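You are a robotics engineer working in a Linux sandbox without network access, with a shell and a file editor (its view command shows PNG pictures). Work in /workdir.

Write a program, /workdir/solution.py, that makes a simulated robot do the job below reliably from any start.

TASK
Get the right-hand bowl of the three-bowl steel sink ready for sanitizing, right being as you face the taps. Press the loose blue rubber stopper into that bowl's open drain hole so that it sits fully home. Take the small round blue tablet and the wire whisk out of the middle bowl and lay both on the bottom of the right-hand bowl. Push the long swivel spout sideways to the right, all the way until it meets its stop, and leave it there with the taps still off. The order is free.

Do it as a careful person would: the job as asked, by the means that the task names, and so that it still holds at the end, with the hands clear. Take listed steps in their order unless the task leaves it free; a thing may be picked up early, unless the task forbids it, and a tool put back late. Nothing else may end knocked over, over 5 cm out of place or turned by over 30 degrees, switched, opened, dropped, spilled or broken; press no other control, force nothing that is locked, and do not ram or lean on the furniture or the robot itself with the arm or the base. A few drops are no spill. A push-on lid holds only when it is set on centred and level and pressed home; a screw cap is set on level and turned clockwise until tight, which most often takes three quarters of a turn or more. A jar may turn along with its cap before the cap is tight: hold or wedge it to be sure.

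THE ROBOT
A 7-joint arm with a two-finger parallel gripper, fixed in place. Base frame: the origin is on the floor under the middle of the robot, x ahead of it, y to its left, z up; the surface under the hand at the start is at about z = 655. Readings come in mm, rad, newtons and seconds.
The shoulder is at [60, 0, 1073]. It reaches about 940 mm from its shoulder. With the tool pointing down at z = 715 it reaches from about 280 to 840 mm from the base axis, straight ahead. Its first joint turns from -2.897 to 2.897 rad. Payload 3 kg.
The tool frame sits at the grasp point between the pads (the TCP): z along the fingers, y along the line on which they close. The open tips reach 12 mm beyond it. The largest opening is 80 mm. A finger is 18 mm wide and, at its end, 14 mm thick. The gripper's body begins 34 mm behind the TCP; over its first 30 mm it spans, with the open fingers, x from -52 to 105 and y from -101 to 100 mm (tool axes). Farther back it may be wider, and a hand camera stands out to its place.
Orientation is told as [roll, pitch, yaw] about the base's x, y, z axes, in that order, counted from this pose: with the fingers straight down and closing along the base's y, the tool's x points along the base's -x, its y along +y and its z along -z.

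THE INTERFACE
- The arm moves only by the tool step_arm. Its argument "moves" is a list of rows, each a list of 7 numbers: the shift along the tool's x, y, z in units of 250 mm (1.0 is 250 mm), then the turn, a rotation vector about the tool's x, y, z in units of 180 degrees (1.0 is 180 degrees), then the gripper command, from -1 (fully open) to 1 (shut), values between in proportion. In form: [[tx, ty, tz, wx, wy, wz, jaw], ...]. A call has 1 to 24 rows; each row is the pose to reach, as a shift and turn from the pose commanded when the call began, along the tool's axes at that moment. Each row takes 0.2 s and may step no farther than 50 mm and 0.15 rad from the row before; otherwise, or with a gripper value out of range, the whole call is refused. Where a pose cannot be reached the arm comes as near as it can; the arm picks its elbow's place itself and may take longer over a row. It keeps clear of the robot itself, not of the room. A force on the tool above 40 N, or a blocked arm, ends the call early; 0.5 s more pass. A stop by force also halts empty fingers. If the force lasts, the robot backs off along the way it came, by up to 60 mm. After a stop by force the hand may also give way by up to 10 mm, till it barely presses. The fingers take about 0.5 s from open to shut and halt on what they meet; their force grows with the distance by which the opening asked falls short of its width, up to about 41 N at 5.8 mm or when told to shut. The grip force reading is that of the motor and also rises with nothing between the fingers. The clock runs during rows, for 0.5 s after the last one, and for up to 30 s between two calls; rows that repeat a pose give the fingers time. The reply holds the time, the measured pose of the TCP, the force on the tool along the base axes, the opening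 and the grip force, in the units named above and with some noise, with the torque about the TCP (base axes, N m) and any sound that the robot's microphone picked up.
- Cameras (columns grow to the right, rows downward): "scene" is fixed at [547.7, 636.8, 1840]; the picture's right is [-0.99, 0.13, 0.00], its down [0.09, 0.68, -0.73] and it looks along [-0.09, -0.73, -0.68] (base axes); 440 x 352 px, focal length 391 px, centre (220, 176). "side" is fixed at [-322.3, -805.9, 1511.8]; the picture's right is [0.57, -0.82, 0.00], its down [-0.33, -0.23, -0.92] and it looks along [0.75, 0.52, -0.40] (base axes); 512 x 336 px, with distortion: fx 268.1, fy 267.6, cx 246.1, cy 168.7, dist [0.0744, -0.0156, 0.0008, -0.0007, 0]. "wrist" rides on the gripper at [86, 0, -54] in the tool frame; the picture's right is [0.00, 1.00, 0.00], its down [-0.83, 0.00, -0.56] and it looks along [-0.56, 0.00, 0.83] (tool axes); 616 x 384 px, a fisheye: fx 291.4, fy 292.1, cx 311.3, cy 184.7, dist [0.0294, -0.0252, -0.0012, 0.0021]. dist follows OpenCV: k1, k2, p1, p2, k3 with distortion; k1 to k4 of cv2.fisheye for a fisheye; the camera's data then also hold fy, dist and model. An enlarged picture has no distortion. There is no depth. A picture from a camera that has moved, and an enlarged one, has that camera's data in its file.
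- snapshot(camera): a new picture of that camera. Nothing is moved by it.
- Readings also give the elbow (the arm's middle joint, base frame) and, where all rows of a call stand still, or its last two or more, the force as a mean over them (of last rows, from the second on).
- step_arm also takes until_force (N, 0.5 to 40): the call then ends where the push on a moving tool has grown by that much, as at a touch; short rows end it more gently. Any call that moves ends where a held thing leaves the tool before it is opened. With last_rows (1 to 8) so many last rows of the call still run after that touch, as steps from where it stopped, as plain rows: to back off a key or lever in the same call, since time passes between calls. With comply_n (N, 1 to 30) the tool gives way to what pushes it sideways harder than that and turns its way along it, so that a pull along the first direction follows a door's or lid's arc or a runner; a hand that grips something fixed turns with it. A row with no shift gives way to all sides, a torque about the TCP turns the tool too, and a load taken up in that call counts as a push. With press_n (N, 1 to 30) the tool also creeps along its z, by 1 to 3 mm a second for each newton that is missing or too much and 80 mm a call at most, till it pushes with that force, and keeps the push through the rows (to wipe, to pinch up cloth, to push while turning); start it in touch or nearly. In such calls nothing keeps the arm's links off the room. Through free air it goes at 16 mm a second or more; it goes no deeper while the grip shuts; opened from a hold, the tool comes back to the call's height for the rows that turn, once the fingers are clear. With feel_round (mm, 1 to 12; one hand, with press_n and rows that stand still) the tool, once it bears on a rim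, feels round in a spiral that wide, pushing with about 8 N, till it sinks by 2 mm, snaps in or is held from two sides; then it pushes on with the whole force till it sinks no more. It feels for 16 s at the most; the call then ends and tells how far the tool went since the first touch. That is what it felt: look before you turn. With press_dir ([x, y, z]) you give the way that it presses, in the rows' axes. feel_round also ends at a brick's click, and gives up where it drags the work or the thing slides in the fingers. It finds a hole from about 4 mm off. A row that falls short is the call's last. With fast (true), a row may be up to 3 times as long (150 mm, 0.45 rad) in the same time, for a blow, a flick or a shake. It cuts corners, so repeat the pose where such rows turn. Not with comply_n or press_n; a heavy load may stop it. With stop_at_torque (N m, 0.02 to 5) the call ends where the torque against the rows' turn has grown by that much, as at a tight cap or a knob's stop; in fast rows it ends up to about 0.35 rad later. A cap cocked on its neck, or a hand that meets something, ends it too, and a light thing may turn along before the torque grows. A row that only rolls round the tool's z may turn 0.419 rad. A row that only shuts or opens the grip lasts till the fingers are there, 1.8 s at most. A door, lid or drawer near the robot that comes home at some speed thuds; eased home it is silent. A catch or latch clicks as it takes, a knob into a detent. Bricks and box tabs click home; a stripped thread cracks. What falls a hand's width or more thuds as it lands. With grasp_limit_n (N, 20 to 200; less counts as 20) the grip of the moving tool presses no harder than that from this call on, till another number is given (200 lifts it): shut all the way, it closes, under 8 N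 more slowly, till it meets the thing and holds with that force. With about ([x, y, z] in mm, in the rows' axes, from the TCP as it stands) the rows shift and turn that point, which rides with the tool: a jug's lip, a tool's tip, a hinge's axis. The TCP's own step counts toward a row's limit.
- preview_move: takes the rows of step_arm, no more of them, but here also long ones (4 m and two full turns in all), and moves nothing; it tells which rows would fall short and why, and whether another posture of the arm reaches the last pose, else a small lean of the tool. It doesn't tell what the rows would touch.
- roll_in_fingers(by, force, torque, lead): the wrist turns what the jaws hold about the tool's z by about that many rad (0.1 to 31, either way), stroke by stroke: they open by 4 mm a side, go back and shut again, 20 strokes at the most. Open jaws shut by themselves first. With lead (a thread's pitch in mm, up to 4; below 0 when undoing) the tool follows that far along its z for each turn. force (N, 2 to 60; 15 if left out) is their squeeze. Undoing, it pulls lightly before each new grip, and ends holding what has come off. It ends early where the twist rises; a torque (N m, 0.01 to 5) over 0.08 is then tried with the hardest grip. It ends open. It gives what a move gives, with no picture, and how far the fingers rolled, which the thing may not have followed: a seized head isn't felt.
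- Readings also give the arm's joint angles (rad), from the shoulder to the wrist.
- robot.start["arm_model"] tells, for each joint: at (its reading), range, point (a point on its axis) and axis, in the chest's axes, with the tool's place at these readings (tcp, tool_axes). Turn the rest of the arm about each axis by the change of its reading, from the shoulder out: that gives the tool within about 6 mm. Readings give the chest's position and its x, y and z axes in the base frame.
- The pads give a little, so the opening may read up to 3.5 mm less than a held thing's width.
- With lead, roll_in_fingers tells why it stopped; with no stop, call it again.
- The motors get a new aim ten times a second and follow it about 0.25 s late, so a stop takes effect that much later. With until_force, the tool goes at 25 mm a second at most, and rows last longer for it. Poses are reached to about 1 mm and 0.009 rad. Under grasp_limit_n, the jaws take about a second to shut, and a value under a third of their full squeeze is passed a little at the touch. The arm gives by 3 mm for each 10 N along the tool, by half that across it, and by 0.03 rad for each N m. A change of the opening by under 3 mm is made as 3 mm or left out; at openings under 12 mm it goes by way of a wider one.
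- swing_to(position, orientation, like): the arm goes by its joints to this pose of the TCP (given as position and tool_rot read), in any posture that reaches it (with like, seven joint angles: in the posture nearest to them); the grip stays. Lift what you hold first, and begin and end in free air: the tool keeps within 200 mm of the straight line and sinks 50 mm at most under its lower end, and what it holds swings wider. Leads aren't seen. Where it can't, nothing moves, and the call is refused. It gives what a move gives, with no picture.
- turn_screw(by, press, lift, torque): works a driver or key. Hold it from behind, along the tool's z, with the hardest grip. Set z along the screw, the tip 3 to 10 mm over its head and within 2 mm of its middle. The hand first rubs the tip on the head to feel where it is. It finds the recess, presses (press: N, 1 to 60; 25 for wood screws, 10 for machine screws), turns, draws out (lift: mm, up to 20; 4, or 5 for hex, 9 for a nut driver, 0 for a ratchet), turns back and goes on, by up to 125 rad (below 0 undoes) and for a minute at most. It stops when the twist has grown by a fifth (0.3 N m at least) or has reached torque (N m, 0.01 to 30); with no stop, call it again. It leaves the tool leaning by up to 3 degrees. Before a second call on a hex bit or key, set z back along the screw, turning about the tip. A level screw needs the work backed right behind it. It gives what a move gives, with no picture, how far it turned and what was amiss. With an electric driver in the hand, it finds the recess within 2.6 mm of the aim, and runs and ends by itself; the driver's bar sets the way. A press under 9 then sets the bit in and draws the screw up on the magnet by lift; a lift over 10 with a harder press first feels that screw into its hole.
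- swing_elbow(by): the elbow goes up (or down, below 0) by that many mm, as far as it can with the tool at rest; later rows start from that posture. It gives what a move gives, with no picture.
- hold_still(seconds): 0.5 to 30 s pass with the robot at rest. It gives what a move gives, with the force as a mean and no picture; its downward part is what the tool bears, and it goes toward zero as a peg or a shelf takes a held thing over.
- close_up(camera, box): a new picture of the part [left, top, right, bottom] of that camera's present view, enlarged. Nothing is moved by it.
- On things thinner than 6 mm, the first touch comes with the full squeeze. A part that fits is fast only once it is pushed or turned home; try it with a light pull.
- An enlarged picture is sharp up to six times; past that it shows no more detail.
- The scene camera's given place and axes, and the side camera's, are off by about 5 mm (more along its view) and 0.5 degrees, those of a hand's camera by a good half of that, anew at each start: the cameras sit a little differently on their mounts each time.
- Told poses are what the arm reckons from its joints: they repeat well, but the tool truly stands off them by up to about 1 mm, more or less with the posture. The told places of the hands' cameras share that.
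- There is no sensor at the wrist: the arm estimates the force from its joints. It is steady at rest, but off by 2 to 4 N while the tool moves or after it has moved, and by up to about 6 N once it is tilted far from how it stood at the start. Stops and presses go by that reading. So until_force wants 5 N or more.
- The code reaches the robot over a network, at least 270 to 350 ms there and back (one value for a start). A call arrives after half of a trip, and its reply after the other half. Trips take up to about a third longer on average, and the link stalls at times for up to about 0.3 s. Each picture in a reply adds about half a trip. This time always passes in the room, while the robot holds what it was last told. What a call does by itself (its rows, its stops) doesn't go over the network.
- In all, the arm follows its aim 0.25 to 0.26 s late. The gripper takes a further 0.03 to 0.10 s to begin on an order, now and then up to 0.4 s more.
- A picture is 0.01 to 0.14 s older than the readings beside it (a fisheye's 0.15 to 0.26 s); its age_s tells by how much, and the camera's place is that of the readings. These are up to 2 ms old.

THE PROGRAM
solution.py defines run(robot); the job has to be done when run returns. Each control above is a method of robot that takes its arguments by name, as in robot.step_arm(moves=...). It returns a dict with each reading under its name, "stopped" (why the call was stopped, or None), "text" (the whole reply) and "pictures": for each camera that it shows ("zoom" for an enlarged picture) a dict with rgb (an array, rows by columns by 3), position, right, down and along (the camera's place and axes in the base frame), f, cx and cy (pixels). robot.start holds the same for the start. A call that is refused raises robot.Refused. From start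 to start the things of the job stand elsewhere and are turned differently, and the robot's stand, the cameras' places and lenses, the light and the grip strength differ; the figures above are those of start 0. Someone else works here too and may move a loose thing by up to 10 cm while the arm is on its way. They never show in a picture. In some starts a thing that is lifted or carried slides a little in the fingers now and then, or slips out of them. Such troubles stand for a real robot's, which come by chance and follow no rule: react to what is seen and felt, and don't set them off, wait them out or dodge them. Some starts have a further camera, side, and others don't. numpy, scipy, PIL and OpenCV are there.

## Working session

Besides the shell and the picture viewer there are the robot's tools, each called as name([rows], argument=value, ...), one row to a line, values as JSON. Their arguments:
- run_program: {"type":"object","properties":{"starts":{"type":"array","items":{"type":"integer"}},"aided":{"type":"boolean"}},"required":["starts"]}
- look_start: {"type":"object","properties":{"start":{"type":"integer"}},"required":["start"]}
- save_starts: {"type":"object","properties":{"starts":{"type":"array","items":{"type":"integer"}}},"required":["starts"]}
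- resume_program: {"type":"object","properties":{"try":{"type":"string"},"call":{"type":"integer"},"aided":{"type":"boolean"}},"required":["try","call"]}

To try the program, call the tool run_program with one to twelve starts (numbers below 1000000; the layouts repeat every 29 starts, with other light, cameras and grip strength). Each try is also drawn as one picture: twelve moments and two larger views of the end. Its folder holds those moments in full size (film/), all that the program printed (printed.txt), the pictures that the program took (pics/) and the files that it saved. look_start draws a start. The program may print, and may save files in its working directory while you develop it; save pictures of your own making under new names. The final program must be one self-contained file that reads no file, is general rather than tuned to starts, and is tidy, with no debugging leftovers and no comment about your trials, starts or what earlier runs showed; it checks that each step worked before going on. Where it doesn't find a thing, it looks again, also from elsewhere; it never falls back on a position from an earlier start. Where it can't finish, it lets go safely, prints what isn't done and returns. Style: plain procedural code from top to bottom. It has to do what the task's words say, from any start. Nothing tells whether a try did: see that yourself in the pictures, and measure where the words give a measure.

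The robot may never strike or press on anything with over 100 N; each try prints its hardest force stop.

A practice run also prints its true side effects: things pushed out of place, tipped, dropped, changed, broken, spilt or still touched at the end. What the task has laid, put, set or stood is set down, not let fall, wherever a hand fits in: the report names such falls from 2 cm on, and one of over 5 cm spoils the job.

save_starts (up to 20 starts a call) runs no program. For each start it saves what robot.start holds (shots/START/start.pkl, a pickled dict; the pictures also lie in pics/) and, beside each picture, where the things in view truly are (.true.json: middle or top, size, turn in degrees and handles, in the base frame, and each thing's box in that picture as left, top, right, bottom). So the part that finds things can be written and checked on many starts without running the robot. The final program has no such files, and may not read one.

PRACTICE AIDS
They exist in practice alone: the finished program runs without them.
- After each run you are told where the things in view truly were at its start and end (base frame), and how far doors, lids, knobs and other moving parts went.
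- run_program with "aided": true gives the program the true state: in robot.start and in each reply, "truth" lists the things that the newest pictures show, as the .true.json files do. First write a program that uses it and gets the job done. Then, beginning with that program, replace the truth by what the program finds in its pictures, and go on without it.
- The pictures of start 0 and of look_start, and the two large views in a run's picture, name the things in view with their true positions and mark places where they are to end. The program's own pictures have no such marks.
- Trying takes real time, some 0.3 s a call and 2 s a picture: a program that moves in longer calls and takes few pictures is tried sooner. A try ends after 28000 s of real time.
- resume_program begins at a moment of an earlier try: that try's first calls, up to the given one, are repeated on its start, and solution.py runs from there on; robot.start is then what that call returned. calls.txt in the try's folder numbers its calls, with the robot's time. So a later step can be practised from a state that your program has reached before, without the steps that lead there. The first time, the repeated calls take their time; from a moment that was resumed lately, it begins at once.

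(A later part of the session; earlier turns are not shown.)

run_program(starts=[174,175,176,177,178,179,180,181,182,183,184,185])

```text
start 174: the program ran to its end; ended at 338 s after 129 calls; force stops 0; side effects: none; picture: runs/026_start174/film.png
truly, at the start (base frame, mm): sink stopper middle [630.0, -342.0, 681.0], turned -168.0 degrees; sanitize sink drain top [556.0, -462.0, 639.0], turned -90.0 degrees; sanitizer tablet middle [441.0, -86.0, 660.0], turned -74.0 degrees; sanitize sink top [556.0, -462.0, 655.0], turned -90.0 degrees; whisk middle [709.0, 3.0, 682.0], turned 89.0 degrees; sink spout middle [672.0, 111.0, 1142.0], turned to -45.0 degrees (shut -52.0, open 52.0)
truly, at the end (base frame, mm): sink stopper middle [556.0, -464.0, 665.0], turned -168.0 degrees; sanitize sink drain top [556.0, -462.0, 639.0], turned -90.0 degrees; sanitizer tablet middle [481.0, -545.0, 660.0], turned -23.0 degrees; sanitize sink top [556.0, -462.0, 655.0], turned -90.0 degrees; whisk middle [606.0, -531.0, 682.0], turned -137.0 degrees; sink spout middle [679.0, -143.0, 1142.0], turned to 52.0 degrees (shut -52.0, open 52.0); presoak button middle [691.0, -738.0, 1218.0], slid to -0.0 (shut 0.0, open 4.0)
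truly, parts that move: sink spout turns from -52 (shut) to 52 (open) degrees: -45 at the start, -45 to 52 on the way, 52 at the end; hot tap turns from 0 (shut) to 90 (open) degrees: 0 at the start, 0 to 0 on the way, 0 at the end; cold tap turns from 0 (shut) to 90 (open) degrees: 0 at the start, 0 to 0 on the way, 0 at the end; presoak button slides from 0 (shut) to 4 (open) mm: -0 at the start, -0 to -0 on the way, -0 at the end; pot soap knob turns from 0 (shut) to 90 (open) degrees: 0 at the start, 0 to 0 on the way, 0 at the end
All done.

start 175: the program ran to its end; ended at 353 s after 131 calls; force stops 0; side effects: none; picture: runs/026_start175/film.png
truly, at the start (base frame, mm): sink stopper middle [684.0, -480.0, 681.0], turned -176.0 degrees; sanitize sink drain top [506.0, -512.0, 639.0], turned -90.0 degrees; sanitizer tablet middle [493.0, -189.0, 660.0], turned 113.0 degrees; sanitize sink top [506.0, -512.0, 655.0], turned -90.0 degrees; whisk middle [638.0, -9.0, 682.0], turned 80.0 degrees; sink spout middle [622.0, 61.0, 1142.0], turned to -45.0 degrees (shut -52.0, open 52.0)
truly, at the end (base frame, mm): sink stopper middle [506.0, -512.0, 665.0], turned -176.0 degrees; sanitize sink drain top [506.0, -512.0, 639.0], turned -90.0 degrees; sanitizer tablet middle [569.0, -417.0, 660.0], turned -45.0 degrees; sanitize sink top [506.0, -512.0, 655.0], turned -90.0 degrees; whisk middle [406.0, -522.0, 682.0], turned 99.0 degrees; sink spout middle [629.0, -193.0, 1142.0], turned to 52.0 degrees (shut -52.0, open 52.0); presoak button middle [641.0, -788.0, 1218.0], slid to -0.0 (shut 0.0, open 4.0); cold tap middle [738.0, -183.0, 1057.0], turned to 0.0 degrees (shut 0.0, open 90.0)
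truly, parts that move: sink spout turns from -52 (shut) to 52 (open) degrees: -45 at the start, -45 to 52 on the way, 52 at the end; cold tap turns from 0 (shut) to 90 (open) degrees: 0 at the start, 0 to 0 on the way, 0 at the end; hot tap turns from 0 (shut) to 90 (open) degrees: 0 at the start, 0 to 0 on the way, 0 at the end; presoak button slides from 0 (shut) to 4 (open) mm: -0 at the start, -0 to -0 on the way, -0 at the end
Setback: the fingers missed the tablet (opening 0 mm)
All done.

start 176: the program ran to its end; ended at 312 s after 115 calls; force stops 0; side effects: none; picture: runs/026_start176/film.png
truly, at the start (base frame, mm): sink stopper middle [481.0, -560.0, 681.0], turned -50.0 degrees; sanitize sink drain top [606.0, -412.0, 639.0], turned -90.0 degrees; sanitizer tablet middle [572.0, -75.0, 660.0], turned 63.0 degrees; sanitize sink top [606.0, -412.0, 655.0], turned -90.0 degrees; whisk middle [703.0, 159.0, 682.0], turned -2.0 degrees; sink spout middle [722.0, 162.0, 1142.0], turned to -45.0 degrees (shut -52.0, open 52.0)
truly, at the end (base frame, mm): sink stopper middle [608.0, -412.0, 665.0], turned 57.0 degrees; sanitize sink drain top [606.0, -412.0, 639.0], turned -90.0 degrees; sanitizer tablet middle [610.0, -521.0, 660.0], turned 61.0 degrees; sanitize sink top [606.0, -412.0, 655.0], turned -90.0 degrees; whisk middle [509.0, -370.0, 682.0], turned 52.0 degrees; sink spout middle [729.0, -93.0, 1142.0], turned to 52.0 degrees (shut -52.0, open 52.0)
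truly, parts that move: sink spout turns from -52 (shut) to 52 (open) degrees: -45 at the start, -45 to 52 on the way, 52 at the end; cold tap turns from 0 (shut) to 90 (open) degrees: 0 at the start, 0 to 0 on the way, 0 at the end; hot tap turns from 0 (shut) to 90 (open) degrees: 0 at the start, 0 to 0 on the way, 0 at the end; presoak button slides from 0 (shut) to 4 (open) mm: -0 at the start, -0 to -0 on the way, -0 at the end; pot soap knob turns from 0 (shut) to 90 (open) degrees: 0 at the start, 0 to 0 on the way, 0 at the end
All done.

start 177: the program ran to its end; ended at 335 s after 129 calls; force stops 0; side effects: none; picture: runs/026_start177/film.png
truly, at the start (base frame, mm): sink stopper middle [431.0, -543.0, 681.0], turned -119.0 degrees; sanitize sink drain top [556.0, -412.0, 639.0], turned -90.0 degrees; sanitizer tablet middle [456.0, -7.0, 660.0], turned 127.0 degrees; sanitize sink top [556.0, -412.0, 655.0], turned -90.0 degrees; whisk middle [644.0, 184.0, 682.0], turned -165.0 degrees; sink spout middle [672.0, 161.0, 1142.0], turned to -45.0 degrees (shut -52.0, open 52.0)
truly, at the end (base frame, mm): sink stopper middle [557.0, -413.0, 665.0], turned -165.0 degrees; sanitize sink drain top [556.0, -412.0, 639.0], turned -90.0 degrees; sanitizer tablet middle [527.0, -520.0, 660.0], turned 19.0 degrees; sanitize sink top [556.0, -412.0, 655.0], turned -90.0 degrees; whisk middle [654.0, -413.0, 682.0], turned 92.0 degrees; sink spout middle [679.0, -93.0, 1142.0], turned to 52.0 degrees (shut -52.0, open 52.0); cold tap middle [788.0, -83.0, 1057.0], turned to 0.0 degrees (shut 0.0, open 90.0)
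truly, parts that move: sink spout turns from -52 (shut) to 52 (open) degrees: -45 at the start, -45 to 52 on the way, 52 at the end; cold tap turns from 0 (shut) to 90 (open) degrees: 0 at the start, 0 to 0 on the way, 0 at the end; hot tap turns from 0 (shut) to 90 (open) degrees: 0 at the start, 0 to 0 on the way, 0 at the end; presoak button slides from 0 (shut) to 4 (open) mm: -0 at the start, -0 to -0 on the way, -0 at the end; pot soap knob turns from 0 (shut) to 90 (open) degrees: 0 at the start, 0 to 0 on the way, 0 at the end
All done.

start 178: the program ran to its end; ended at 309 s after 116 calls; force stops 0; side effects: none; picture: runs/026_start178/film.png
truly, at the start (base frame, mm): sink stopper middle [739.0, -501.0, 681.0], turned 170.0 degrees; sanitize sink drain top [556.0, -462.0, 639.0], turned -90.0 degrees; sanitizer tablet middle [456.0, 1.0, 660.0], turned 106.0 degrees; sanitize sink top [556.0, -462.0, 655.0], turned -90.0 degrees; whisk middle [634.0, 75.0, 682.0], turned -90.0 degrees; sink spout middle [672.0, 112.0, 1142.0], turned to -45.0 degrees (shut -52.0, open 52.0)
truly, at the end (base frame, mm): sink stopper middle [557.0, -461.0, 665.0], turned 171.0 degrees; sanitize sink drain top [556.0, -462.0, 639.0], turned -90.0 degrees; sanitizer tablet middle [527.0, -569.0, 660.0], turned 50.0 degrees; sanitize sink top [556.0, -462.0, 655.0], turned -90.0 degrees; whisk middle [456.0, -479.0, 682.0], turned 101.0 degrees; sink spout middle [679.0, -143.0, 1142.0], turned to 52.0 degrees (shut -52.0, open 52.0)
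truly, parts that move: sink spout turns from -52 (shut) to 52 (open) degrees: -45 at the start, -45 to 52 on the way, 52 at the end; cold tap turns from 0 (shut) to 90 (open) degrees: 0 at the start, 0 to 0 on the way, 0 at the end; hot tap turns from 0 (shut) to 90 (open) degrees: 0 at the start, 0 to 0 on the way, 0 at the end; presoak button slides from 0 (shut) to 4 (open) mm: -0 at the start, -0 to -0 on the way, -0 at the end; pot soap knob turns from 0 (shut) to 90 (open) degrees: 0 at the start, 0 to 0 on the way, 0 at the end
All done.

start 179: the program ran to its end; ended at 316 s after 116 calls; force stops 0; side effects: none; picture: runs/026_start179/film.png
truly, at the start (base frame, mm): sink stopper middle [684.0, -73.0, 681.0], turned 142.0 degrees; sanitize sink drain top [720.0, 67.0, 639.0], turned -45.0 degrees; sanitizer tablet middle [326.0, 245.0, 660.0], turned -41.0 degrees; sanitize sink top [720.0, 67.0, 655.0], turned -45.0 degrees; whisk middle [395.0, 501.0, 682.0], turned -45.0 degrees; sink spout middle [396.0, 554.0, 1142.0], turned to -45.0 degrees (shut -52.0, open 52.0)
truly, at the end (base frame, mm): sink stopper middle [722.0, 67.0, 665.0], turned 142.0 degrees; sanitize sink drain top [720.0, 67.0, 639.0], turned -45.0 degrees; sanitizer tablet middle [684.0, -37.0, 660.0], turned -118.0 degrees; sanitize sink top [720.0, 67.0, 655.0], turned -45.0 degrees; whisk middle [817.0, 66.0, 682.0], turned -96.0 degrees; sink spout middle [581.0, 379.0, 1142.0], turned to 52.0 degrees (shut -52.0, open 52.0)
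truly, parts that move: sink spout turns from -52 (shut) to 52 (open) degrees: -45 at the start, -45 to 52 on the way, 52 at the end; hot tap turns from 0 (shut) to 90 (open) degrees: 0 at the start, 0 to 0 on the way, 0 at the end; cold tap turns from 0 (shut) to 90 (open) degrees: 0 at the start, 0 to 0 on the way, 0 at the end; pot soap knob turns from 0 (shut) to 90 (open) degrees: 0 at the start, 0 to 0 on the way, 0 at the end; presoak button slides from 0 (shut) to 4 (open) mm: -0 at the start, -0 to -0 on the way, -0 at the end
All done.

start 180: the program ran to its end; ended at 358 s after 141 calls; force stops 0; side effects: none; picture: runs/026_start180/film.png
truly, at the start (base frame, mm): sink stopper middle [614.0, 218.0, 681.0], turned 134.0 degrees; sanitize sink drain top [720.0, 137.0, 639.0], turned -45.0 degrees; sanitize sink top [720.0, 137.0, 655.0], turned -45.0 degrees; whisk middle [322.0, 574.0, 682.0], turned -127.0 degrees; sink spout middle [396.0, 625.0, 1142.0], turned to -45.0 degrees (shut -52.0, open 52.0)
truly, at the end (base frame, mm): sink stopper middle [721.0, 138.0, 665.0], turned 134.0 degrees; sanitize sink drain top [720.0, 137.0, 639.0], turned -45.0 degrees; sanitizer tablet middle [833.0, 152.0, 660.0], turned -85.0 degrees; sanitize sink top [720.0, 137.0, 655.0], turned -45.0 degrees; whisk middle [659.0, 65.0, 682.0], turned 138.0 degrees; sink spout middle [581.0, 450.0, 1142.0], turned to 52.0 degrees (shut -52.0, open 52.0)
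truly, parts that move: sink spout turns from -52 (shut) to 52 (open) degrees: -45 at the start, -45 to 52 on the way, 52 at the end; cold tap turns from 0 (shut) to 90 (open) degrees: 0 at the start, 0 to 0 on the way, 0 at the end; hot tap turns from 0 (shut) to 90 (open) degrees: 0 at the start, 0 to 0 on the way, 0 at the end; presoak button slides from 0 (shut) to 4 (open) mm: -0 at the start, -0 to -0 on the way, -0 at the end; pot soap knob turns from 0 (shut) to 90 (open) degrees: 0 at the start, 0 to 0 on the way, 0 at the end
Setback: the fingers missed the plug (opening 0 mm)
All done.

start 181: the program ran to its end; ended at 310 s after 115 calls; force stops 0; side effects: none; picture: runs/026_start181/film.png
truly, at the start (base frame, mm): sink stopper middle [149.0, -774.0, 681.0], turned 19.0 degrees; sanitize sink drain top [-4.0, -720.0, 639.0], turned -135.0 degrees; sanitizer tablet middle [156.0, -489.0, 660.0], turned -145.0 degrees; sanitize sink top [-4.0, -720.0, 655.0], turned -135.0 degrees; whisk middle [425.0, -491.0, 682.0], turned 30.0 degrees; sink spout middle [483.0, -396.0, 1142.0], turned to -45.0 degrees (shut -52.0, open 52.0)
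truly, at the end (base frame, mm): sink stopper middle [-5.0, -721.0, 665.0], turned 19.0 degrees; sanitize sink drain top [-4.0, -720.0, 639.0], turned -135.0 degrees; sanitizer tablet middle [90.0, -661.0, 660.0], turned 69.0 degrees; sanitize sink top [-4.0, -720.0, 655.0], turned -135.0 degrees; whisk middle [-92.0, -680.0, 682.0], turned 66.0 degrees; sink spout middle [308.0, -581.0, 1142.0], turned to 52.0 degrees (shut -52.0, open 52.0)
truly, parts that move: sink spout turns from -52 (shut) to 52 (open) degrees: -45 at the start, -45 to 52 on the way, 52 at the end; hot tap turns from 0 (shut) to 90 (open) degrees: 0 at the start, 0 to 0 on the way, 0 at the end; cold tap turns from 0 (shut) to 90 (open) degrees: 0 at the start, 0 to 0 on the way, 0 at the end
All done.

start 182: the program ran to its end; ended at 340 s after 125 calls; force stops 0; side effects: none; picture: runs/026_start182/film.png
truly, at the start (base frame, mm): sink stopper middle [223.0, -716.0, 681.0], turned 98.0 degrees; sanitize sink drain top [31.0, -684.0, 639.0], turned -135.0 degrees; sanitizer tablet middle [259.0, -371.0, 660.0], turned 57.0 degrees; sanitize sink top [31.0, -684.0, 655.0], turned -135.0 degrees; whisk middle [487.0, -436.0, 682.0], turned 37.0 degrees; sink spout middle [519.0, -361.0, 1142.0], turned to -45.0 degrees (shut -52.0, open 52.0)
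truly, at the end (base frame, mm): sink stopper middle [31.0, -683.0, 665.0], turned 98.0 degrees; sanitize sink drain top [31.0, -684.0, 639.0], turned -135.0 degrees; sanitizer tablet middle [-77.0, -664.0, 660.0], turned -65.0 degrees; sanitize sink top [31.0, -684.0, 655.0], turned -135.0 degrees; whisk middle [122.0, -693.0, 682.0], turned 96.0 degrees; sink spout middle [344.0, -546.0, 1142.0], turned to 52.0 degrees (shut -52.0, open 52.0); presoak button middle [-68.0, -975.0, 1218.0], slid to -0.0 (shut 0.0, open 4.0)
truly, parts that move: sink spout turns from -52 (shut) to 52 (open) degrees: -45 at the start, -45 to 52 on the way, 52 at the end; cold tap turns from 0 (shut) to 90 (open) degrees: 0 at the start, 0 to 0 on the way, 0 at the end; hot tap turns from 0 (shut) to 90 (open) degrees: 0 at the start, 0 to 0 on the way, 0 at the end; presoak button slides from 0 (shut) to 4 (open) mm: -0 at the start, -0 to -0 on the way, -0 at the end; pot soap knob turns from 0 (shut) to 90 (open) degrees: 0 at the start, 0 to 0 on the way, 0 at the end
Setback: the fingers missed the tablet (opening 0 mm)
All done.

start 183: the program ran to its end; ended at 331 s after 128 calls; force stops 0; side effects: none; picture: runs/026_start183/film.png
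truly, at the start (base frame, mm): sink stopper middle [108.0, -826.0, 681.0], turned -95.0 degrees; sanitize sink drain top [31.0, -684.0, 639.0], turned -135.0 degrees; sanitizer tablet middle [263.0, -277.0, 660.0], turned -154.0 degrees; sanitize sink top [31.0, -684.0, 655.0], turned -135.0 degrees; whisk middle [467.0, -430.0, 682.0], turned -132.0 degrees; sink spout middle [519.0, -361.0, 1142.0], turned to -45.0 degrees (shut -52.0, open 52.0)
truly, at the end (base frame, mm): sink stopper middle [32.0, -686.0, 665.0], turned -79.0 degrees; sanitize sink drain top [31.0, -684.0, 639.0], turned -135.0 degrees; sanitizer tablet middle [-28.0, -591.0, 660.0], turned -169.0 degrees; sanitize sink top [31.0, -684.0, 655.0], turned -135.0 degrees; whisk middle [-58.0, -690.0, 680.0], turned -85.0 degrees; sink spout middle [344.0, -546.0, 1142.0], turned to 52.0 degrees (shut -52.0, open 52.0)
truly, parts that move: sink spout turns from -52 (shut) to 52 (open) degrees: -45 at the start, -45 to 52 on the way, 52 at the end; cold tap turns from 0 (shut) to 90 (open) degrees: 0 at the start, 0 to 0 on the way, 0 at the end; hot tap turns from 0 (shut) to 90 (open) degrees: 0 at the start, 0 to 0 on the way, 0 at the end; presoak button slides from 0 (shut) to 4 (open) mm: -0 at the start, -0 to -0 on the way, -0 at the end; pot soap knob turns from 0 (shut) to 90 (open) degrees: 0 at the start, 0 to 0 on the way, 0 at the end
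Setback: stopped on the way up (stopped in row 6: the held thing left the tool; the commanded pose is now the measured one)
All done.

start 184: the program ran to its end; ended at 336 s after 125 calls; force stops 0; side effects: none; picture: runs/026_start184/film.png
truly, at the start (base frame, mm): sink stopper middle [743.0, 74.0, 681.0], turned 30.0 degrees; sanitize sink drain top [791.0, 137.0, 639.0], turned -45.0 degrees; sanitizer tablet middle [632.0, 379.0, 660.0], turned 20.0 degrees; sanitize sink top [791.0, 137.0, 655.0], turned -45.0 degrees; whisk middle [446.0, 620.0, 682.0], turned -137.0 degrees; sink spout middle [467.0, 625.0, 1142.0], turned to -45.0 degrees (shut -52.0, open 52.0)
truly, at the end (base frame, mm): sink stopper middle [791.0, 135.0, 665.0], turned 30.0 degrees; sanitize sink drain top [791.0, 137.0, 639.0], turned -45.0 degrees; sanitizer tablet middle [721.0, 50.0, 660.0], turned -117.0 degrees; sanitize sink top [791.0, 137.0, 655.0], turned -45.0 degrees; whisk middle [832.0, 51.0, 682.0], turned 27.0 degrees; sink spout middle [652.0, 450.0, 1142.0], turned to 52.0 degrees (shut -52.0, open 52.0); presoak button middle [1081.0, 38.0, 1218.0], slid to -0.0 (shut 0.0, open 4.0)
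truly, parts that move: sink spout turns from -52 (shut) to 52 (open) degrees: -45 at the start, -45 to 52 on the way, 52 at the end; cold tap turns from 0 (shut) to 90 (open) degrees: 0 at the start, 0 to 0 on the way, 0 at the end; hot tap turns from 0 (shut) to 90 (open) degrees: 0 at the start, 0 to 0 on the way, 0 at the end; presoak button slides from 0 (shut) to 4 (open) mm: -0 at the start, -0 to -0 on the way, -0 at the end
All done.

start 185: the program ran to its end; ended at 363 s after 130 calls; force stops 0; side effects: none; picture: runs/026_start185/film.png
truly, at the start (base frame, mm): sink stopper middle [772.0, -450.0, 681.0], turned 138.0 degrees; sanitize sink drain top [606.0, -412.0, 639.0], turned -90.0 degrees; sanitizer tablet middle [698.0, -68.0, 660.0], turned 4.0 degrees; sanitize sink top [606.0, -412.0, 655.0], turned -90.0 degrees; whisk middle [799.0, 20.0, 682.0], turned -108.0 degrees; sink spout middle [722.0, 162.0, 1142.0], turned to -45.0 degrees (shut -52.0, open 52.0)
truly, at the end (base frame, mm): sink stopper middle [608.0, -410.0, 665.0], turned 145.0 degrees; sanitize sink drain top [606.0, -412.0, 639.0], turned -90.0 degrees; sanitizer tablet middle [690.0, -338.0, 660.0], turned 131.0 degrees; sanitize sink top [606.0, -412.0, 655.0], turned -90.0 degrees; whisk middle [528.0, -465.0, 682.0], turned 125.0 degrees; sink spout middle [729.0, -93.0, 1142.0], turned to 52.0 degrees (shut -52.0, open 52.0)
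truly, parts that move: sink spout turns from -52 (shut) to 52 (open) degrees: -45 at the start, -45 to 52 on the way, 52 at the end; cold tap turns from 0 (shut) to 90 (open) degrees: 0 at the start, 0 to 0 on the way, 0 at the end; hot tap turns from 0 (shut) to 90 (open) degrees: 0 at the start, 0 to 0 on the way, 0 at the end; presoak button slides from 0 (shut) to 4 (open) mm: -0 at the start, -0 to -0 on the way, -0 at the end; pot soap knob turns from 0 (shut) to 90 (open) degrees: 0 at the start, 0 to 0 on the way, 0 at the end
All done.
```

```bash
cd /workdir && md5sum solution.py && wc -l solution.py && ls
```

```text
894a8235926baa1bdb5be0cb3402de1e  solution.py
1381 solution.py
arm.py
base.py
build.sh
cam.py
cov.pkl
cov.py
cov2.py
cov3.py
dbg.py
devjob.py
devlib.py
dry.py
dump.py
ex1.py
ex2.py
ex3.py
far1.py
far2.py
far3.py
far4.py
far5.py
far6.py
feas.py
final.py
final_prev.py
geo1.py
geo2.py
geo3.py
geo4.py
geo5.py
geo6.py
geo7.py
init.py
mc.py
mc0.txt
mc1.py
mc2.py
mc2.txt
mc3.py
mc3a.txt
mc3b.txt
mont.py
moves.py
pics
reach.py
runs
shots
solution.py
solution_v21.py
src
src_v10
src_v15
src_v21
start0
t1.py
t2.py
t3.py
t_all.py
t_bias.py
t_fine.py
t_plan.py
t_sink.py
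t_view.py
v
```

run_program(starts=[186,187,188,189,190,191,192,193,194,195,196,197])

```text
start 186: the program ran to its end; ended at 304 s after 116 calls; force stops 0; side effects: none; picture: runs/027_start186/film.png
truly, at the start (base frame, mm): sink stopper middle [610.0, -380.0, 681.0], turned 92.0 degrees; sanitize sink drain top [456.0, -462.0, 639.0], turned -90.0 degrees; sanitizer tablet middle [287.0, -81.0, 660.0], turned 37.0 degrees; sanitize sink top [456.0, -462.0, 655.0], turned -90.0 degrees; whisk middle [579.0, 55.0, 682.0], turned 83.0 degrees; sink spout middle [572.0, 112.0, 1142.0], turned to -45.0 degrees (shut -52.0, open 52.0)
truly, at the end (base frame, mm): sink stopper middle [456.0, -464.0, 665.0], turned 91.0 degrees; sanitizer tablet middle [571.0, -482.0, 660.0], turned -94.0 degrees; sanitize sink top [456.0, -462.0, 655.0], turned -90.0 degrees; whisk middle [367.0, -471.0, 682.0], turned 92.0 degrees; sink spout middle [579.0, -143.0, 1142.0], turned to 52.0 degrees (shut -52.0, open 52.0); presoak button middle [591.0, -738.0, 1218.0], slid to -0.0 (shut 0.0, open 4.0); cold tap middle [688.0, -133.0, 1057.0], turned to 0.0 degrees (shut 0.0, open 90.0)
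truly, parts that move: sink spout turns from -52 (shut) to 52 (open) degrees: -45 at the start, -45 to 52 on the way, 52 at the end; cold tap turns from 0 (shut) to 90 (open) degrees: 0 at the start, 0 to 0 on the way, 0 at the end; hot tap turns from 0 (shut) to 90 (open) degrees: 0 at the start, 0 to 0 on the way, 0 at the end; presoak button slides from 0 (shut) to 4 (open) mm: -0 at the start, -0 to -0 on the way, -0 at the end; pot soap knob turns from 0 (shut) to 90 (open) degrees: 0 at the start, 0 to 0 on the way, 0 at the end
All done.

start 187: the program ran to its end; ended at 337 s after 126 calls; force stops 0; side effects: none; picture: runs/027_start187/film.png
truly, at the start (base frame, mm): sink stopper middle [872.0, 101.0, 681.0], turned 39.0 degrees; sanitize sink drain top [791.0, 66.0, 639.0], turned -45.0 degrees; sanitizer tablet middle [528.0, 212.0, 660.0], turned -47.0 degrees; sanitize sink top [791.0, 66.0, 655.0], turned -45.0 degrees; whisk middle [576.0, 418.0, 682.0], turned -47.0 degrees; sink spout middle [467.0, 554.0, 1142.0], turned to -45.0 degrees (shut -52.0, open 52.0)
truly, at the end (base frame, mm): sink stopper middle [791.0, 66.0, 665.0], turned 44.0 degrees; sanitize sink drain top [791.0, 66.0, 639.0], turned -45.0 degrees; sanitizer tablet middle [691.0, 14.0, 660.0], turned 177.0 degrees; sanitize sink top [791.0, 66.0, 655.0], turned -45.0 degrees; whisk middle [806.0, -24.0, 682.0], turned 15.0 degrees; sink spout middle [652.0, 379.0, 1142.0], turned to 52.0 degrees (shut -52.0, open 52.0)
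truly, parts that move: sink spout turns from -52 (shut) to 52 (open) degrees: -45 at the start, -45 to 52 on the way, 52 at the end; cold tap turns from 0 (shut) to 90 (open) degrees: 0 at the start, 0 to 0 on the way, 0 at the end; hot tap turns from 0 (shut) to 90 (open) degrees: 0 at the start, 0 to 0 on the way, 0 at the end; pot soap knob turns from 0 (shut) to 90 (open) degrees: 0 at the start, 0 to 0 on the way, 0 at the end; presoak button slides from 0 (shut) to 4 (open) mm: -0 at the start, -0 to -0 on the way, -0 at the end
Setback: the plug has moved
All done.

start 188: the program ran to its end; ended at 392 s after 152 calls; force stops 0; side effects: sink spout is still touched; picture: runs/027_start188/film.png
truly, at the start (base frame, mm): sink stopper middle [389.0, -679.0, 681.0], turned -116.0 degrees; sanitize sink drain top [506.0, -512.0, 639.0], turned -90.0 degrees; sanitizer tablet middle [346.0, -91.0, 660.0], turned -21.0 degrees; sanitize sink top [506.0, -512.0, 655.0], turned -90.0 degrees; whisk middle [552.0, 78.0, 682.0], turned 172.0 degrees; sink spout middle [622.0, 62.0, 1142.0], turned to -45.0 degrees (shut -52.0, open 52.0)
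truly, at the end (base frame, mm): sink stopper middle [506.0, -513.0, 665.0], turned -26.0 degrees; sanitize sink drain top [506.0, -512.0, 639.0], turned -90.0 degrees; sanitizer tablet middle [609.0, -473.0, 660.0], turned -124.0 degrees; sanitize sink top [506.0, -512.0, 655.0], turned -90.0 degrees; whisk middle [462.0, -594.0, 682.0], turned -25.0 degrees; sink spout middle [638.0, 75.0, 1142.0], turned to -52.0 degrees (shut -52.0, open 52.0); hot tap middle [738.0, 58.0, 1057.0], turned to 0.0 degrees (shut 0.0, open 90.0); pot soap knob middle [745.0, 376.0, 1375.0], turned to 0.0 degrees (shut 0.0, open 90.0); cold tap middle [738.0, -183.0, 1057.0], turned to 0.0 degrees (shut 0.0, open 90.0)
truly, parts that move: sink spout turns from -52 (shut) to 52 (open) degrees: -45 at the start, -52 to -45 on the way, -52 at the end; cold tap turns from 0 (shut) to 90 (open) degrees: 0 at the start, 0 to 0 on the way, 0 at the end; hot tap turns from 0 (shut) to 90 (open) degrees: 0 at the start, 0 to 0 on the way, 0 at the end; presoak button slides from 0 (shut) to 4 (open) mm: -0 at the start, -0 to -0 on the way, -0 at the end; pot soap knob turns from 0 (shut) to 90 (open) degrees: 0 at the start, 0 to 0 on the way, 0 at the end
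Setback: the tablet has moved
Setback: a swing fell short (the arm was blocked (hand on something outside); the commanded pose is now the measured one)
Setback: met something beside the spout
Setback: met something beside the spout
Setback: met something beside the spout
Setback: met something beside the spout
Setback: met something beside the spout
Setback: met something beside the spout
Setback: met something beside the spout
Setback: met something beside the spout
Not done: the spout at its right-hand stop

start 189: the program ran to its end; ended at 336 s after 129 calls; force stops 0; side effects: none; picture: runs/027_start189/film.png
truly, at the start (base frame, mm): sink stopper middle [379.0, -593.0, 681.0], turned 102.0 degrees; sanitize sink drain top [506.0, -512.0, 639.0], turned -90.0 degrees; sanitizer tablet middle [359.0, -150.0, 660.0], turned -5.0 degrees; sanitize sink top [506.0, -512.0, 655.0], turned -90.0 degrees; whisk middle [650.0, -102.0, 682.0], turned -104.0 degrees; sink spout middle [622.0, 61.0, 1142.0], turned to -45.0 degrees (shut -52.0, open 52.0)
truly, at the end (base frame, mm): sink stopper middle [506.0, -513.0, 665.0], turned 108.0 degrees; sanitize sink drain top [506.0, -512.0, 639.0], turned -90.0 degrees; sanitizer tablet middle [503.0, -626.0, 660.0], turned 31.0 degrees; sanitize sink top [506.0, -512.0, 655.0], turned -90.0 degrees; whisk middle [414.0, -487.0, 682.0], turned 92.0 degrees; sink spout middle [629.0, -193.0, 1142.0], turned to 52.0 degrees (shut -52.0, open 52.0); presoak button middle [641.0, -788.0, 1218.0], slid to -0.0 (shut 0.0, open 4.0)
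truly, parts that move: sink spout turns from -52 (shut) to 52 (open) degrees: -45 at the start, -45 to 52 on the way, 52 at the end; cold tap turns from 0 (shut) to 90 (open) degrees: 0 at the start, 0 to 0 on the way, 0 at the end; hot tap turns from 0 (shut) to 90 (open) degrees: 0 at the start, 0 to 0 on the way, 0 at the end; presoak button slides from 0 (shut) to 4 (open) mm: -0 at the start, -0 to -0 on the way, -0 at the end; pot soap knob turns from 0 (shut) to 90 (open) degrees: 0 at the start, 0 to 0 on the way, 0 at the end
All done.

start 190: the program ran to its end; ended at 316 s after 121 calls; force stops 0; side effects: none; picture: runs/027_start190/film.png
truly, at the start (base frame, mm): sink stopper middle [795.0, -27.0, 681.0], turned 62.0 degrees; sanitize sink drain top [720.0, 67.0, 639.0], turned -45.0 degrees; sanitizer tablet middle [419.0, 231.0, 660.0], turned 96.0 degrees; sanitize sink top [720.0, 67.0, 655.0], turned -45.0 degrees; whisk middle [539.0, 449.0, 682.0], turned -26.0 degrees; sink spout middle [396.0, 554.0, 1142.0], turned to -45.0 degrees (shut -52.0, open 52.0)
truly, at the end (base frame, mm): sink stopper middle [721.0, 66.0, 665.0], turned 66.0 degrees; sanitize sink drain top [720.0, 67.0, 639.0], turned -45.0 degrees; sanitizer tablet middle [770.0, -30.0, 660.0], turned 87.0 degrees; sanitize sink top [720.0, 67.0, 655.0], turned -45.0 degrees; whisk middle [660.0, 1.0, 682.0], turned 133.0 degrees; sink spout middle [581.0, 379.0, 1142.0], turned to 52.0 degrees (shut -52.0, open 52.0)
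truly, parts that move: sink spout turns from -52 (shut) to 52 (open) degrees: -45 at the start, -45 to 52 on the way, 52 at the end; hot tap turns from 0 (shut) to 90 (open) degrees: 0 at the start, 0 to 0 on the way, 0 at the end; cold tap turns from 0 (shut) to 90 (open) degrees: 0 at the start, 0 to 0 on the way, 0 at the end; pot soap knob turns from 0 (shut) to 90 (open) degrees: 0 at the start, 0 to 0 on the way, 0 at the end; presoak button slides from 0 (shut) to 4 (open) mm: -0 at the start, -0 to -0 on the way, -0 at the end
All done.

start 191: the program ran to its end; ended at 359 s after 136 calls; force stops 0; side effects: none; picture: runs/027_start191/film.png
truly, at the start (base frame, mm): sink stopper middle [395.0, -410.0, 681.0], turned 173.0 degrees; sanitize sink drain top [506.0, -462.0, 639.0], turned -90.0 degrees; sanitizer tablet middle [447.0, -83.0, 660.0], turned -33.0 degrees; sanitize sink top [506.0, -462.0, 655.0], turned -90.0 degrees; whisk middle [625.0, -3.0, 682.0], turned 86.0 degrees; sink spout middle [622.0, 111.0, 1142.0], turned to -45.0 degrees (shut -52.0, open 52.0)
truly, at the end (base frame, mm): sink stopper middle [505.0, -460.0, 665.0], turned 172.0 degrees; sanitize sink drain top [506.0, -462.0, 639.0], turned -90.0 degrees; sanitizer tablet middle [516.0, -572.0, 660.0], turned -52.0 degrees; sanitize sink top [506.0, -462.0, 655.0], turned -90.0 degrees; whisk middle [415.0, -479.0, 682.0], turned 91.0 degrees; sink spout middle [629.0, -143.0, 1142.0], turned to 52.0 degrees (shut -52.0, open 52.0); presoak button middle [641.0, -738.0, 1218.0], slid to -0.0 (shut 0.0, open 4.0)
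truly, parts that move: sink spout turns from -52 (shut) to 52 (open) degrees: -45 at the start, -45 to 52 on the way, 52 at the end; hot tap turns from 0 (shut) to 90 (open) degrees: 0 at the start, 0 to 0 on the way, 0 at the end; cold tap turns from 0 (shut) to 90 (open) degrees: 0 at the start, 0 to 0 on the way, 0 at the end; presoak button slides from 0 (shut) to 4 (open) mm: -0 at the start, -0 to -0 on the way, -0 at the end; pot soap knob turns from 0 (shut) to 90 (open) degrees: 0 at the start, 0 to 0 on the way, 0 at the end
Setback: the whisk has moved
All done.

start 192: the program ran to its end; ended at 361 s after 129 calls; force stops 0; side effects: none; picture: runs/027_start192/film.png
truly, at the start (base frame, mm): sink stopper middle [693.0, -498.0, 681.0], turned 3.0 degrees; sanitize sink drain top [506.0, -512.0, 639.0], turned -90.0 degrees; sanitizer tablet middle [555.0, -223.0, 660.0], turned -162.0 degrees; sanitize sink top [506.0, -512.0, 655.0], turned -90.0 degrees; whisk middle [669.0, 20.0, 682.0], turned 89.0 degrees; sink spout middle [622.0, 62.0, 1142.0], turned to -45.0 degrees (shut -52.0, open 52.0); pot soap knob middle [745.0, 376.0, 1375.0], turned to 0.0 degrees (shut 0.0, open 90.0)
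truly, at the end (base frame, mm): sink stopper middle [506.0, -512.0, 665.0], turned 3.0 degrees; sanitize sink drain top [506.0, -512.0, 639.0], turned -90.0 degrees; sanitizer tablet middle [460.0, -408.0, 660.0], turned -3.0 degrees; sanitize sink top [506.0, -512.0, 655.0], turned -90.0 degrees; whisk middle [415.0, -563.0, 680.0], turned 115.0 degrees; sink spout middle [629.0, -193.0, 1142.0], turned to 52.0 degrees (shut -52.0, open 52.0); presoak button middle [641.0, -788.0, 1218.0], slid to -0.0 (shut 0.0, open 4.0)
truly, parts that move: sink spout turns from -52 (shut) to 52 (open) degrees: -45 at the start, -45 to 52 on the way, 52 at the end; pot soap knob turns from 0 (shut) to 90 (open) degrees: 0 at the start, 0 to 0 on the way, 0 at the end; cold tap turns from 0 (shut) to 90 (open) degrees: 0 at the start, 0 to 0 on the way, 0 at the end; hot tap turns from 0 (shut) to 90 (open) degrees: 0 at the start, 0 to 0 on the way, 0 at the end; presoak button slides from 0 (shut) to 4 (open) mm: -0 at the start, -0 to -0 on the way, -0 at the end
All done.

start 193: the program ran to its end; ended at 907 s after 306 calls; force stops 0; side effects: sanitizer tablet tipped; sanitizer tablet was dropped, not set down; picture: runs/027_start193/film.png
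truly, at the start (base frame, mm): sink stopper middle [311.0, -416.0, 681.0], turned 147.0 degrees; sanitize sink drain top [506.0, -512.0, 639.0], turned -90.0 degrees; sanitizer tablet middle [417.0, -204.0, 660.0], turned 57.0 degrees; sanitize sink top [506.0, -512.0, 655.0], turned -90.0 degrees; whisk middle [584.0, 25.0, 682.0], turned -90.0 degrees; sink spout middle [622.0, 62.0, 1142.0], turned to -45.0 degrees (shut -52.0, open 52.0)
truly, at the end (base frame, mm): sink stopper middle [506.0, -511.0, 665.0], turned 39.0 degrees; sanitize sink drain top [506.0, -512.0, 639.0], turned -90.0 degrees; sanitizer tablet middle [273.0, -523.0, 666.0], turned 21.0 degrees; sanitize sink top [506.0, -512.0, 655.0], turned -90.0 degrees; whisk middle [417.0, -547.0, 682.0], turned 111.0 degrees; sink spout middle [629.0, -193.0, 1142.0], turned to 52.0 degrees (shut -52.0, open 52.0)
truly, parts that move: sink spout turns from -52 (shut) to 52 (open) degrees: -45 at the start, -45 to 52 on the way, 52 at the end; cold tap turns from 0 (shut) to 90 (open) degrees: 0 at the start, 0 to 0 on the way, 0 at the end; hot tap turns from 0 (shut) to 90 (open) degrees: 0 at the start, 0 to 0 on the way, 0 at the end; presoak button slides from 0 (shut) to 4 (open) mm: -0 at the start, -0 to -0 on the way, -0 at the end; pot soap knob turns from 0 (shut) to 90 (open) degrees: 0 at the start, 0 to 0 on the way, 0 at the end
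Setback: the fingers missed the tablet (opening 0 mm)
Setback: a swing fell short (the held thing left the tool; the commanded pose is now the measured one)
Setback: the tablet does not show from close by
Setback: no room for the hand there
Setback: met something on the way down
Setback: the tablet does not show from close by
Setback: met something on the way down
Setback: met something on the way down
Setback: the tablet does not show from close by
Setback: met something on the way down
Setback: no clear way above the sink
Setback: the tablet does not show from close by
Setback: no room for the hand there
Not done: the tablet in the right-hand bowl

start 194: the program ran to its end; ended at 380 s after 141 calls; force stops 0; side effects: none; picture: runs/027_start194/film.png
truly, at the start (base frame, mm): sink stopper middle [738.0, 339.0, 681.0], turned 29.0 degrees; sanitize sink drain top [720.0, 137.0, 639.0], turned -45.0 degrees; sanitizer tablet middle [461.0, 294.0, 660.0], turned 127.0 degrees; sanitize sink top [720.0, 137.0, 655.0], turned -45.0 degrees; whisk middle [308.0, 551.0, 682.0], turned -137.0 degrees; sink spout middle [396.0, 625.0, 1142.0], turned to -45.0 degrees (shut -52.0, open 52.0)
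truly, at the end (base frame, mm): sink stopper middle [720.0, 137.0, 665.0], turned 26.0 degrees; sanitize sink drain top [720.0, 137.0, 639.0], turned -45.0 degrees; sanitizer tablet middle [825.0, 94.0, 660.0], turned 117.0 degrees; sanitize sink top [720.0, 137.0, 655.0], turned -45.0 degrees; whisk middle [648.0, 81.0, 682.0], turned 137.0 degrees; sink spout middle [581.0, 450.0, 1142.0], turned to 52.0 degrees (shut -52.0, open 52.0)
truly, parts that move: sink spout turns from -52 (shut) to 52 (open) degrees: -45 at the start, -45 to 52 on the way, 52 at the end; cold tap turns from 0 (shut) to 90 (open) degrees: 0 at the start, 0 to 0 on the way, 0 at the end; hot tap turns from 0 (shut) to 90 (open) degrees: 0 at the start, 0 to 0 on the way, 0 at the end; presoak button slides from 0 (shut) to 4 (open) mm: -0 at the start, -0 to -0 on the way, -0 at the end; pot soap knob turns from 0 (shut) to 90 (open) degrees: 0 at the start, 0 to 0 on the way, 0 at the end
Setback: the fingers missed the plug (opening 0 mm)
All done.

start 195: the program ran to its end; ended at 321 s after 116 calls; force stops 0; side effects: none; picture: runs/027_start195/film.png
truly, at the start (base frame, mm): sink stopper middle [761.0, -38.0, 681.0], turned -178.0 degrees; sanitize sink drain top [791.0, 66.0, 639.0], turned -45.0 degrees; sanitizer tablet middle [610.0, 266.0, 660.0], turned 154.0 degrees; sanitize sink top [791.0, 66.0, 655.0], turned -45.0 degrees; whisk middle [607.0, 450.0, 682.0], turned 122.0 degrees; sink spout middle [467.0, 554.0, 1142.0], turned to -45.0 degrees (shut -52.0, open 52.0)
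truly, at the end (base frame, mm): sink stopper middle [791.0, 67.0, 665.0], turned -178.0 degrees; sanitize sink drain top [791.0, 66.0, 639.0], turned -45.0 degrees; sanitizer tablet middle [687.0, 25.0, 660.0], turned 0.0 degrees; sanitize sink top [791.0, 66.0, 655.0], turned -45.0 degrees; whisk middle [737.0, -47.0, 682.0], turned 169.0 degrees; sink spout middle [652.0, 379.0, 1142.0], turned to 52.0 degrees (shut -52.0, open 52.0)
truly, parts that move: sink spout turns from -52 (shut) to 52 (open) degrees: -45 at the start, -45 to 52 on the way, 52 at the end; cold tap turns from 0 (shut) to 90 (open) degrees: 0 at the start, 0 to 0 on the way, 0 at the end; hot tap turns from 0 (shut) to 90 (open) degrees: 0 at the start, 0 to 0 on the way, 0 at the end; presoak button slides from 0 (shut) to 4 (open) mm: -0 at the start, -0 to -0 on the way, -0 at the end; pot soap knob turns from 0 (shut) to 90 (open) degrees: 0 at the start, 0 to 0 on the way, 0 at the end
All done.

start 196: the program ran to its end; ended at 357 s after 129 calls; force stops 0; side effects: none; picture: runs/027_start196/film.png
truly, at the start (base frame, mm): sink stopper middle [618.0, -558.0, 681.0], turned 166.0 degrees; sanitize sink drain top [556.0, -462.0, 639.0], turned -90.0 degrees; sanitizer tablet middle [367.0, -35.0, 660.0], turned -43.0 degrees; sanitize sink top [556.0, -462.0, 655.0], turned -90.0 degrees; whisk middle [550.0, 146.0, 682.0], turned -19.0 degrees; sink spout middle [672.0, 111.0, 1142.0], turned to -45.0 degrees (shut -52.0, open 52.0)
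truly, at the end (base frame, mm): sink stopper middle [556.0, -463.0, 665.0], turned 166.0 degrees; sanitize sink drain top [556.0, -462.0, 639.0], turned -90.0 degrees; sanitizer tablet middle [452.0, -503.0, 660.0], turned -110.0 degrees; sanitize sink top [556.0, -462.0, 655.0], turned -90.0 degrees; whisk middle [651.0, -498.0, 682.0], turned -116.0 degrees; sink spout middle [679.0, -143.0, 1142.0], turned to 52.0 degrees (shut -52.0, open 52.0)
truly, parts that move: sink spout turns from -52 (shut) to 52 (open) degrees: -45 at the start, -45 to 52 on the way, 52 at the end; cold tap turns from 0 (shut) to 90 (open) degrees: 0 at the start, 0 to 0 on the way, 0 at the end; hot tap turns from 0 (shut) to 90 (open) degrees: 0 at the start, 0 to 0 on the way, 0 at the end; presoak button slides from 0 (shut) to 4 (open) mm: -0 at the start, -0 to -0 on the way, -0 at the end; pot soap knob turns from 0 (shut) to 90 (open) degrees: 0 at the start, 0 to 0 on the way, 0 at the end
All done.

start 197: the program ran to its end; ended at 345 s after 130 calls; force stops 0; side effects: none; picture: runs/027_start197/film.png
truly, at the start (base frame, mm): sink stopper middle [614.0, -545.0, 681.0], turned -78.0 degrees; sanitize sink drain top [556.0, -462.0, 639.0], turned -90.0 degrees; sanitizer tablet middle [426.0, 60.0, 660.0], turned 106.0 degrees; sanitize sink top [556.0, -462.0, 655.0], turned -90.0 degrees; whisk middle [610.0, 139.0, 682.0], turned -170.0 degrees; sink spout middle [672.0, 112.0, 1142.0], turned to -45.0 degrees (shut -52.0, open 52.0)
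truly, at the end (base frame, mm): sink stopper middle [556.0, -462.0, 665.0], turned -78.0 degrees; sanitize sink drain top [556.0, -462.0, 639.0], turned -90.0 degrees; sanitizer tablet middle [668.0, -467.0, 660.0], turned -41.0 degrees; sanitize sink top [556.0, -462.0, 655.0], turned -90.0 degrees; whisk middle [460.0, -450.0, 680.0], turned 76.0 degrees; sink spout middle [679.0, -143.0, 1142.0], turned to 52.0 degrees (shut -52.0, open 52.0)
truly, parts that move: sink spout turns from -52 (shut) to 52 (open) degrees: -45 at the start, -45 to 52 on the way, 52 at the end; cold tap turns from 0 (shut) to 90 (open) degrees: 0 at the start, 0 to 0 on the way, 0 at the end; hot tap turns from 0 (shut) to 90 (open) degrees: 0 at the start, 0 to 0 on the way, 0 at the end; pot soap knob turns from 0 (shut) to 90 (open) degrees: 0 at the start, 0 to 0 on the way, 0 at the end; presoak button slides from 0 (shut) to 4 (open) mm: -0 at the start, -0 to -0 on the way, -0 at the end
All done.
```

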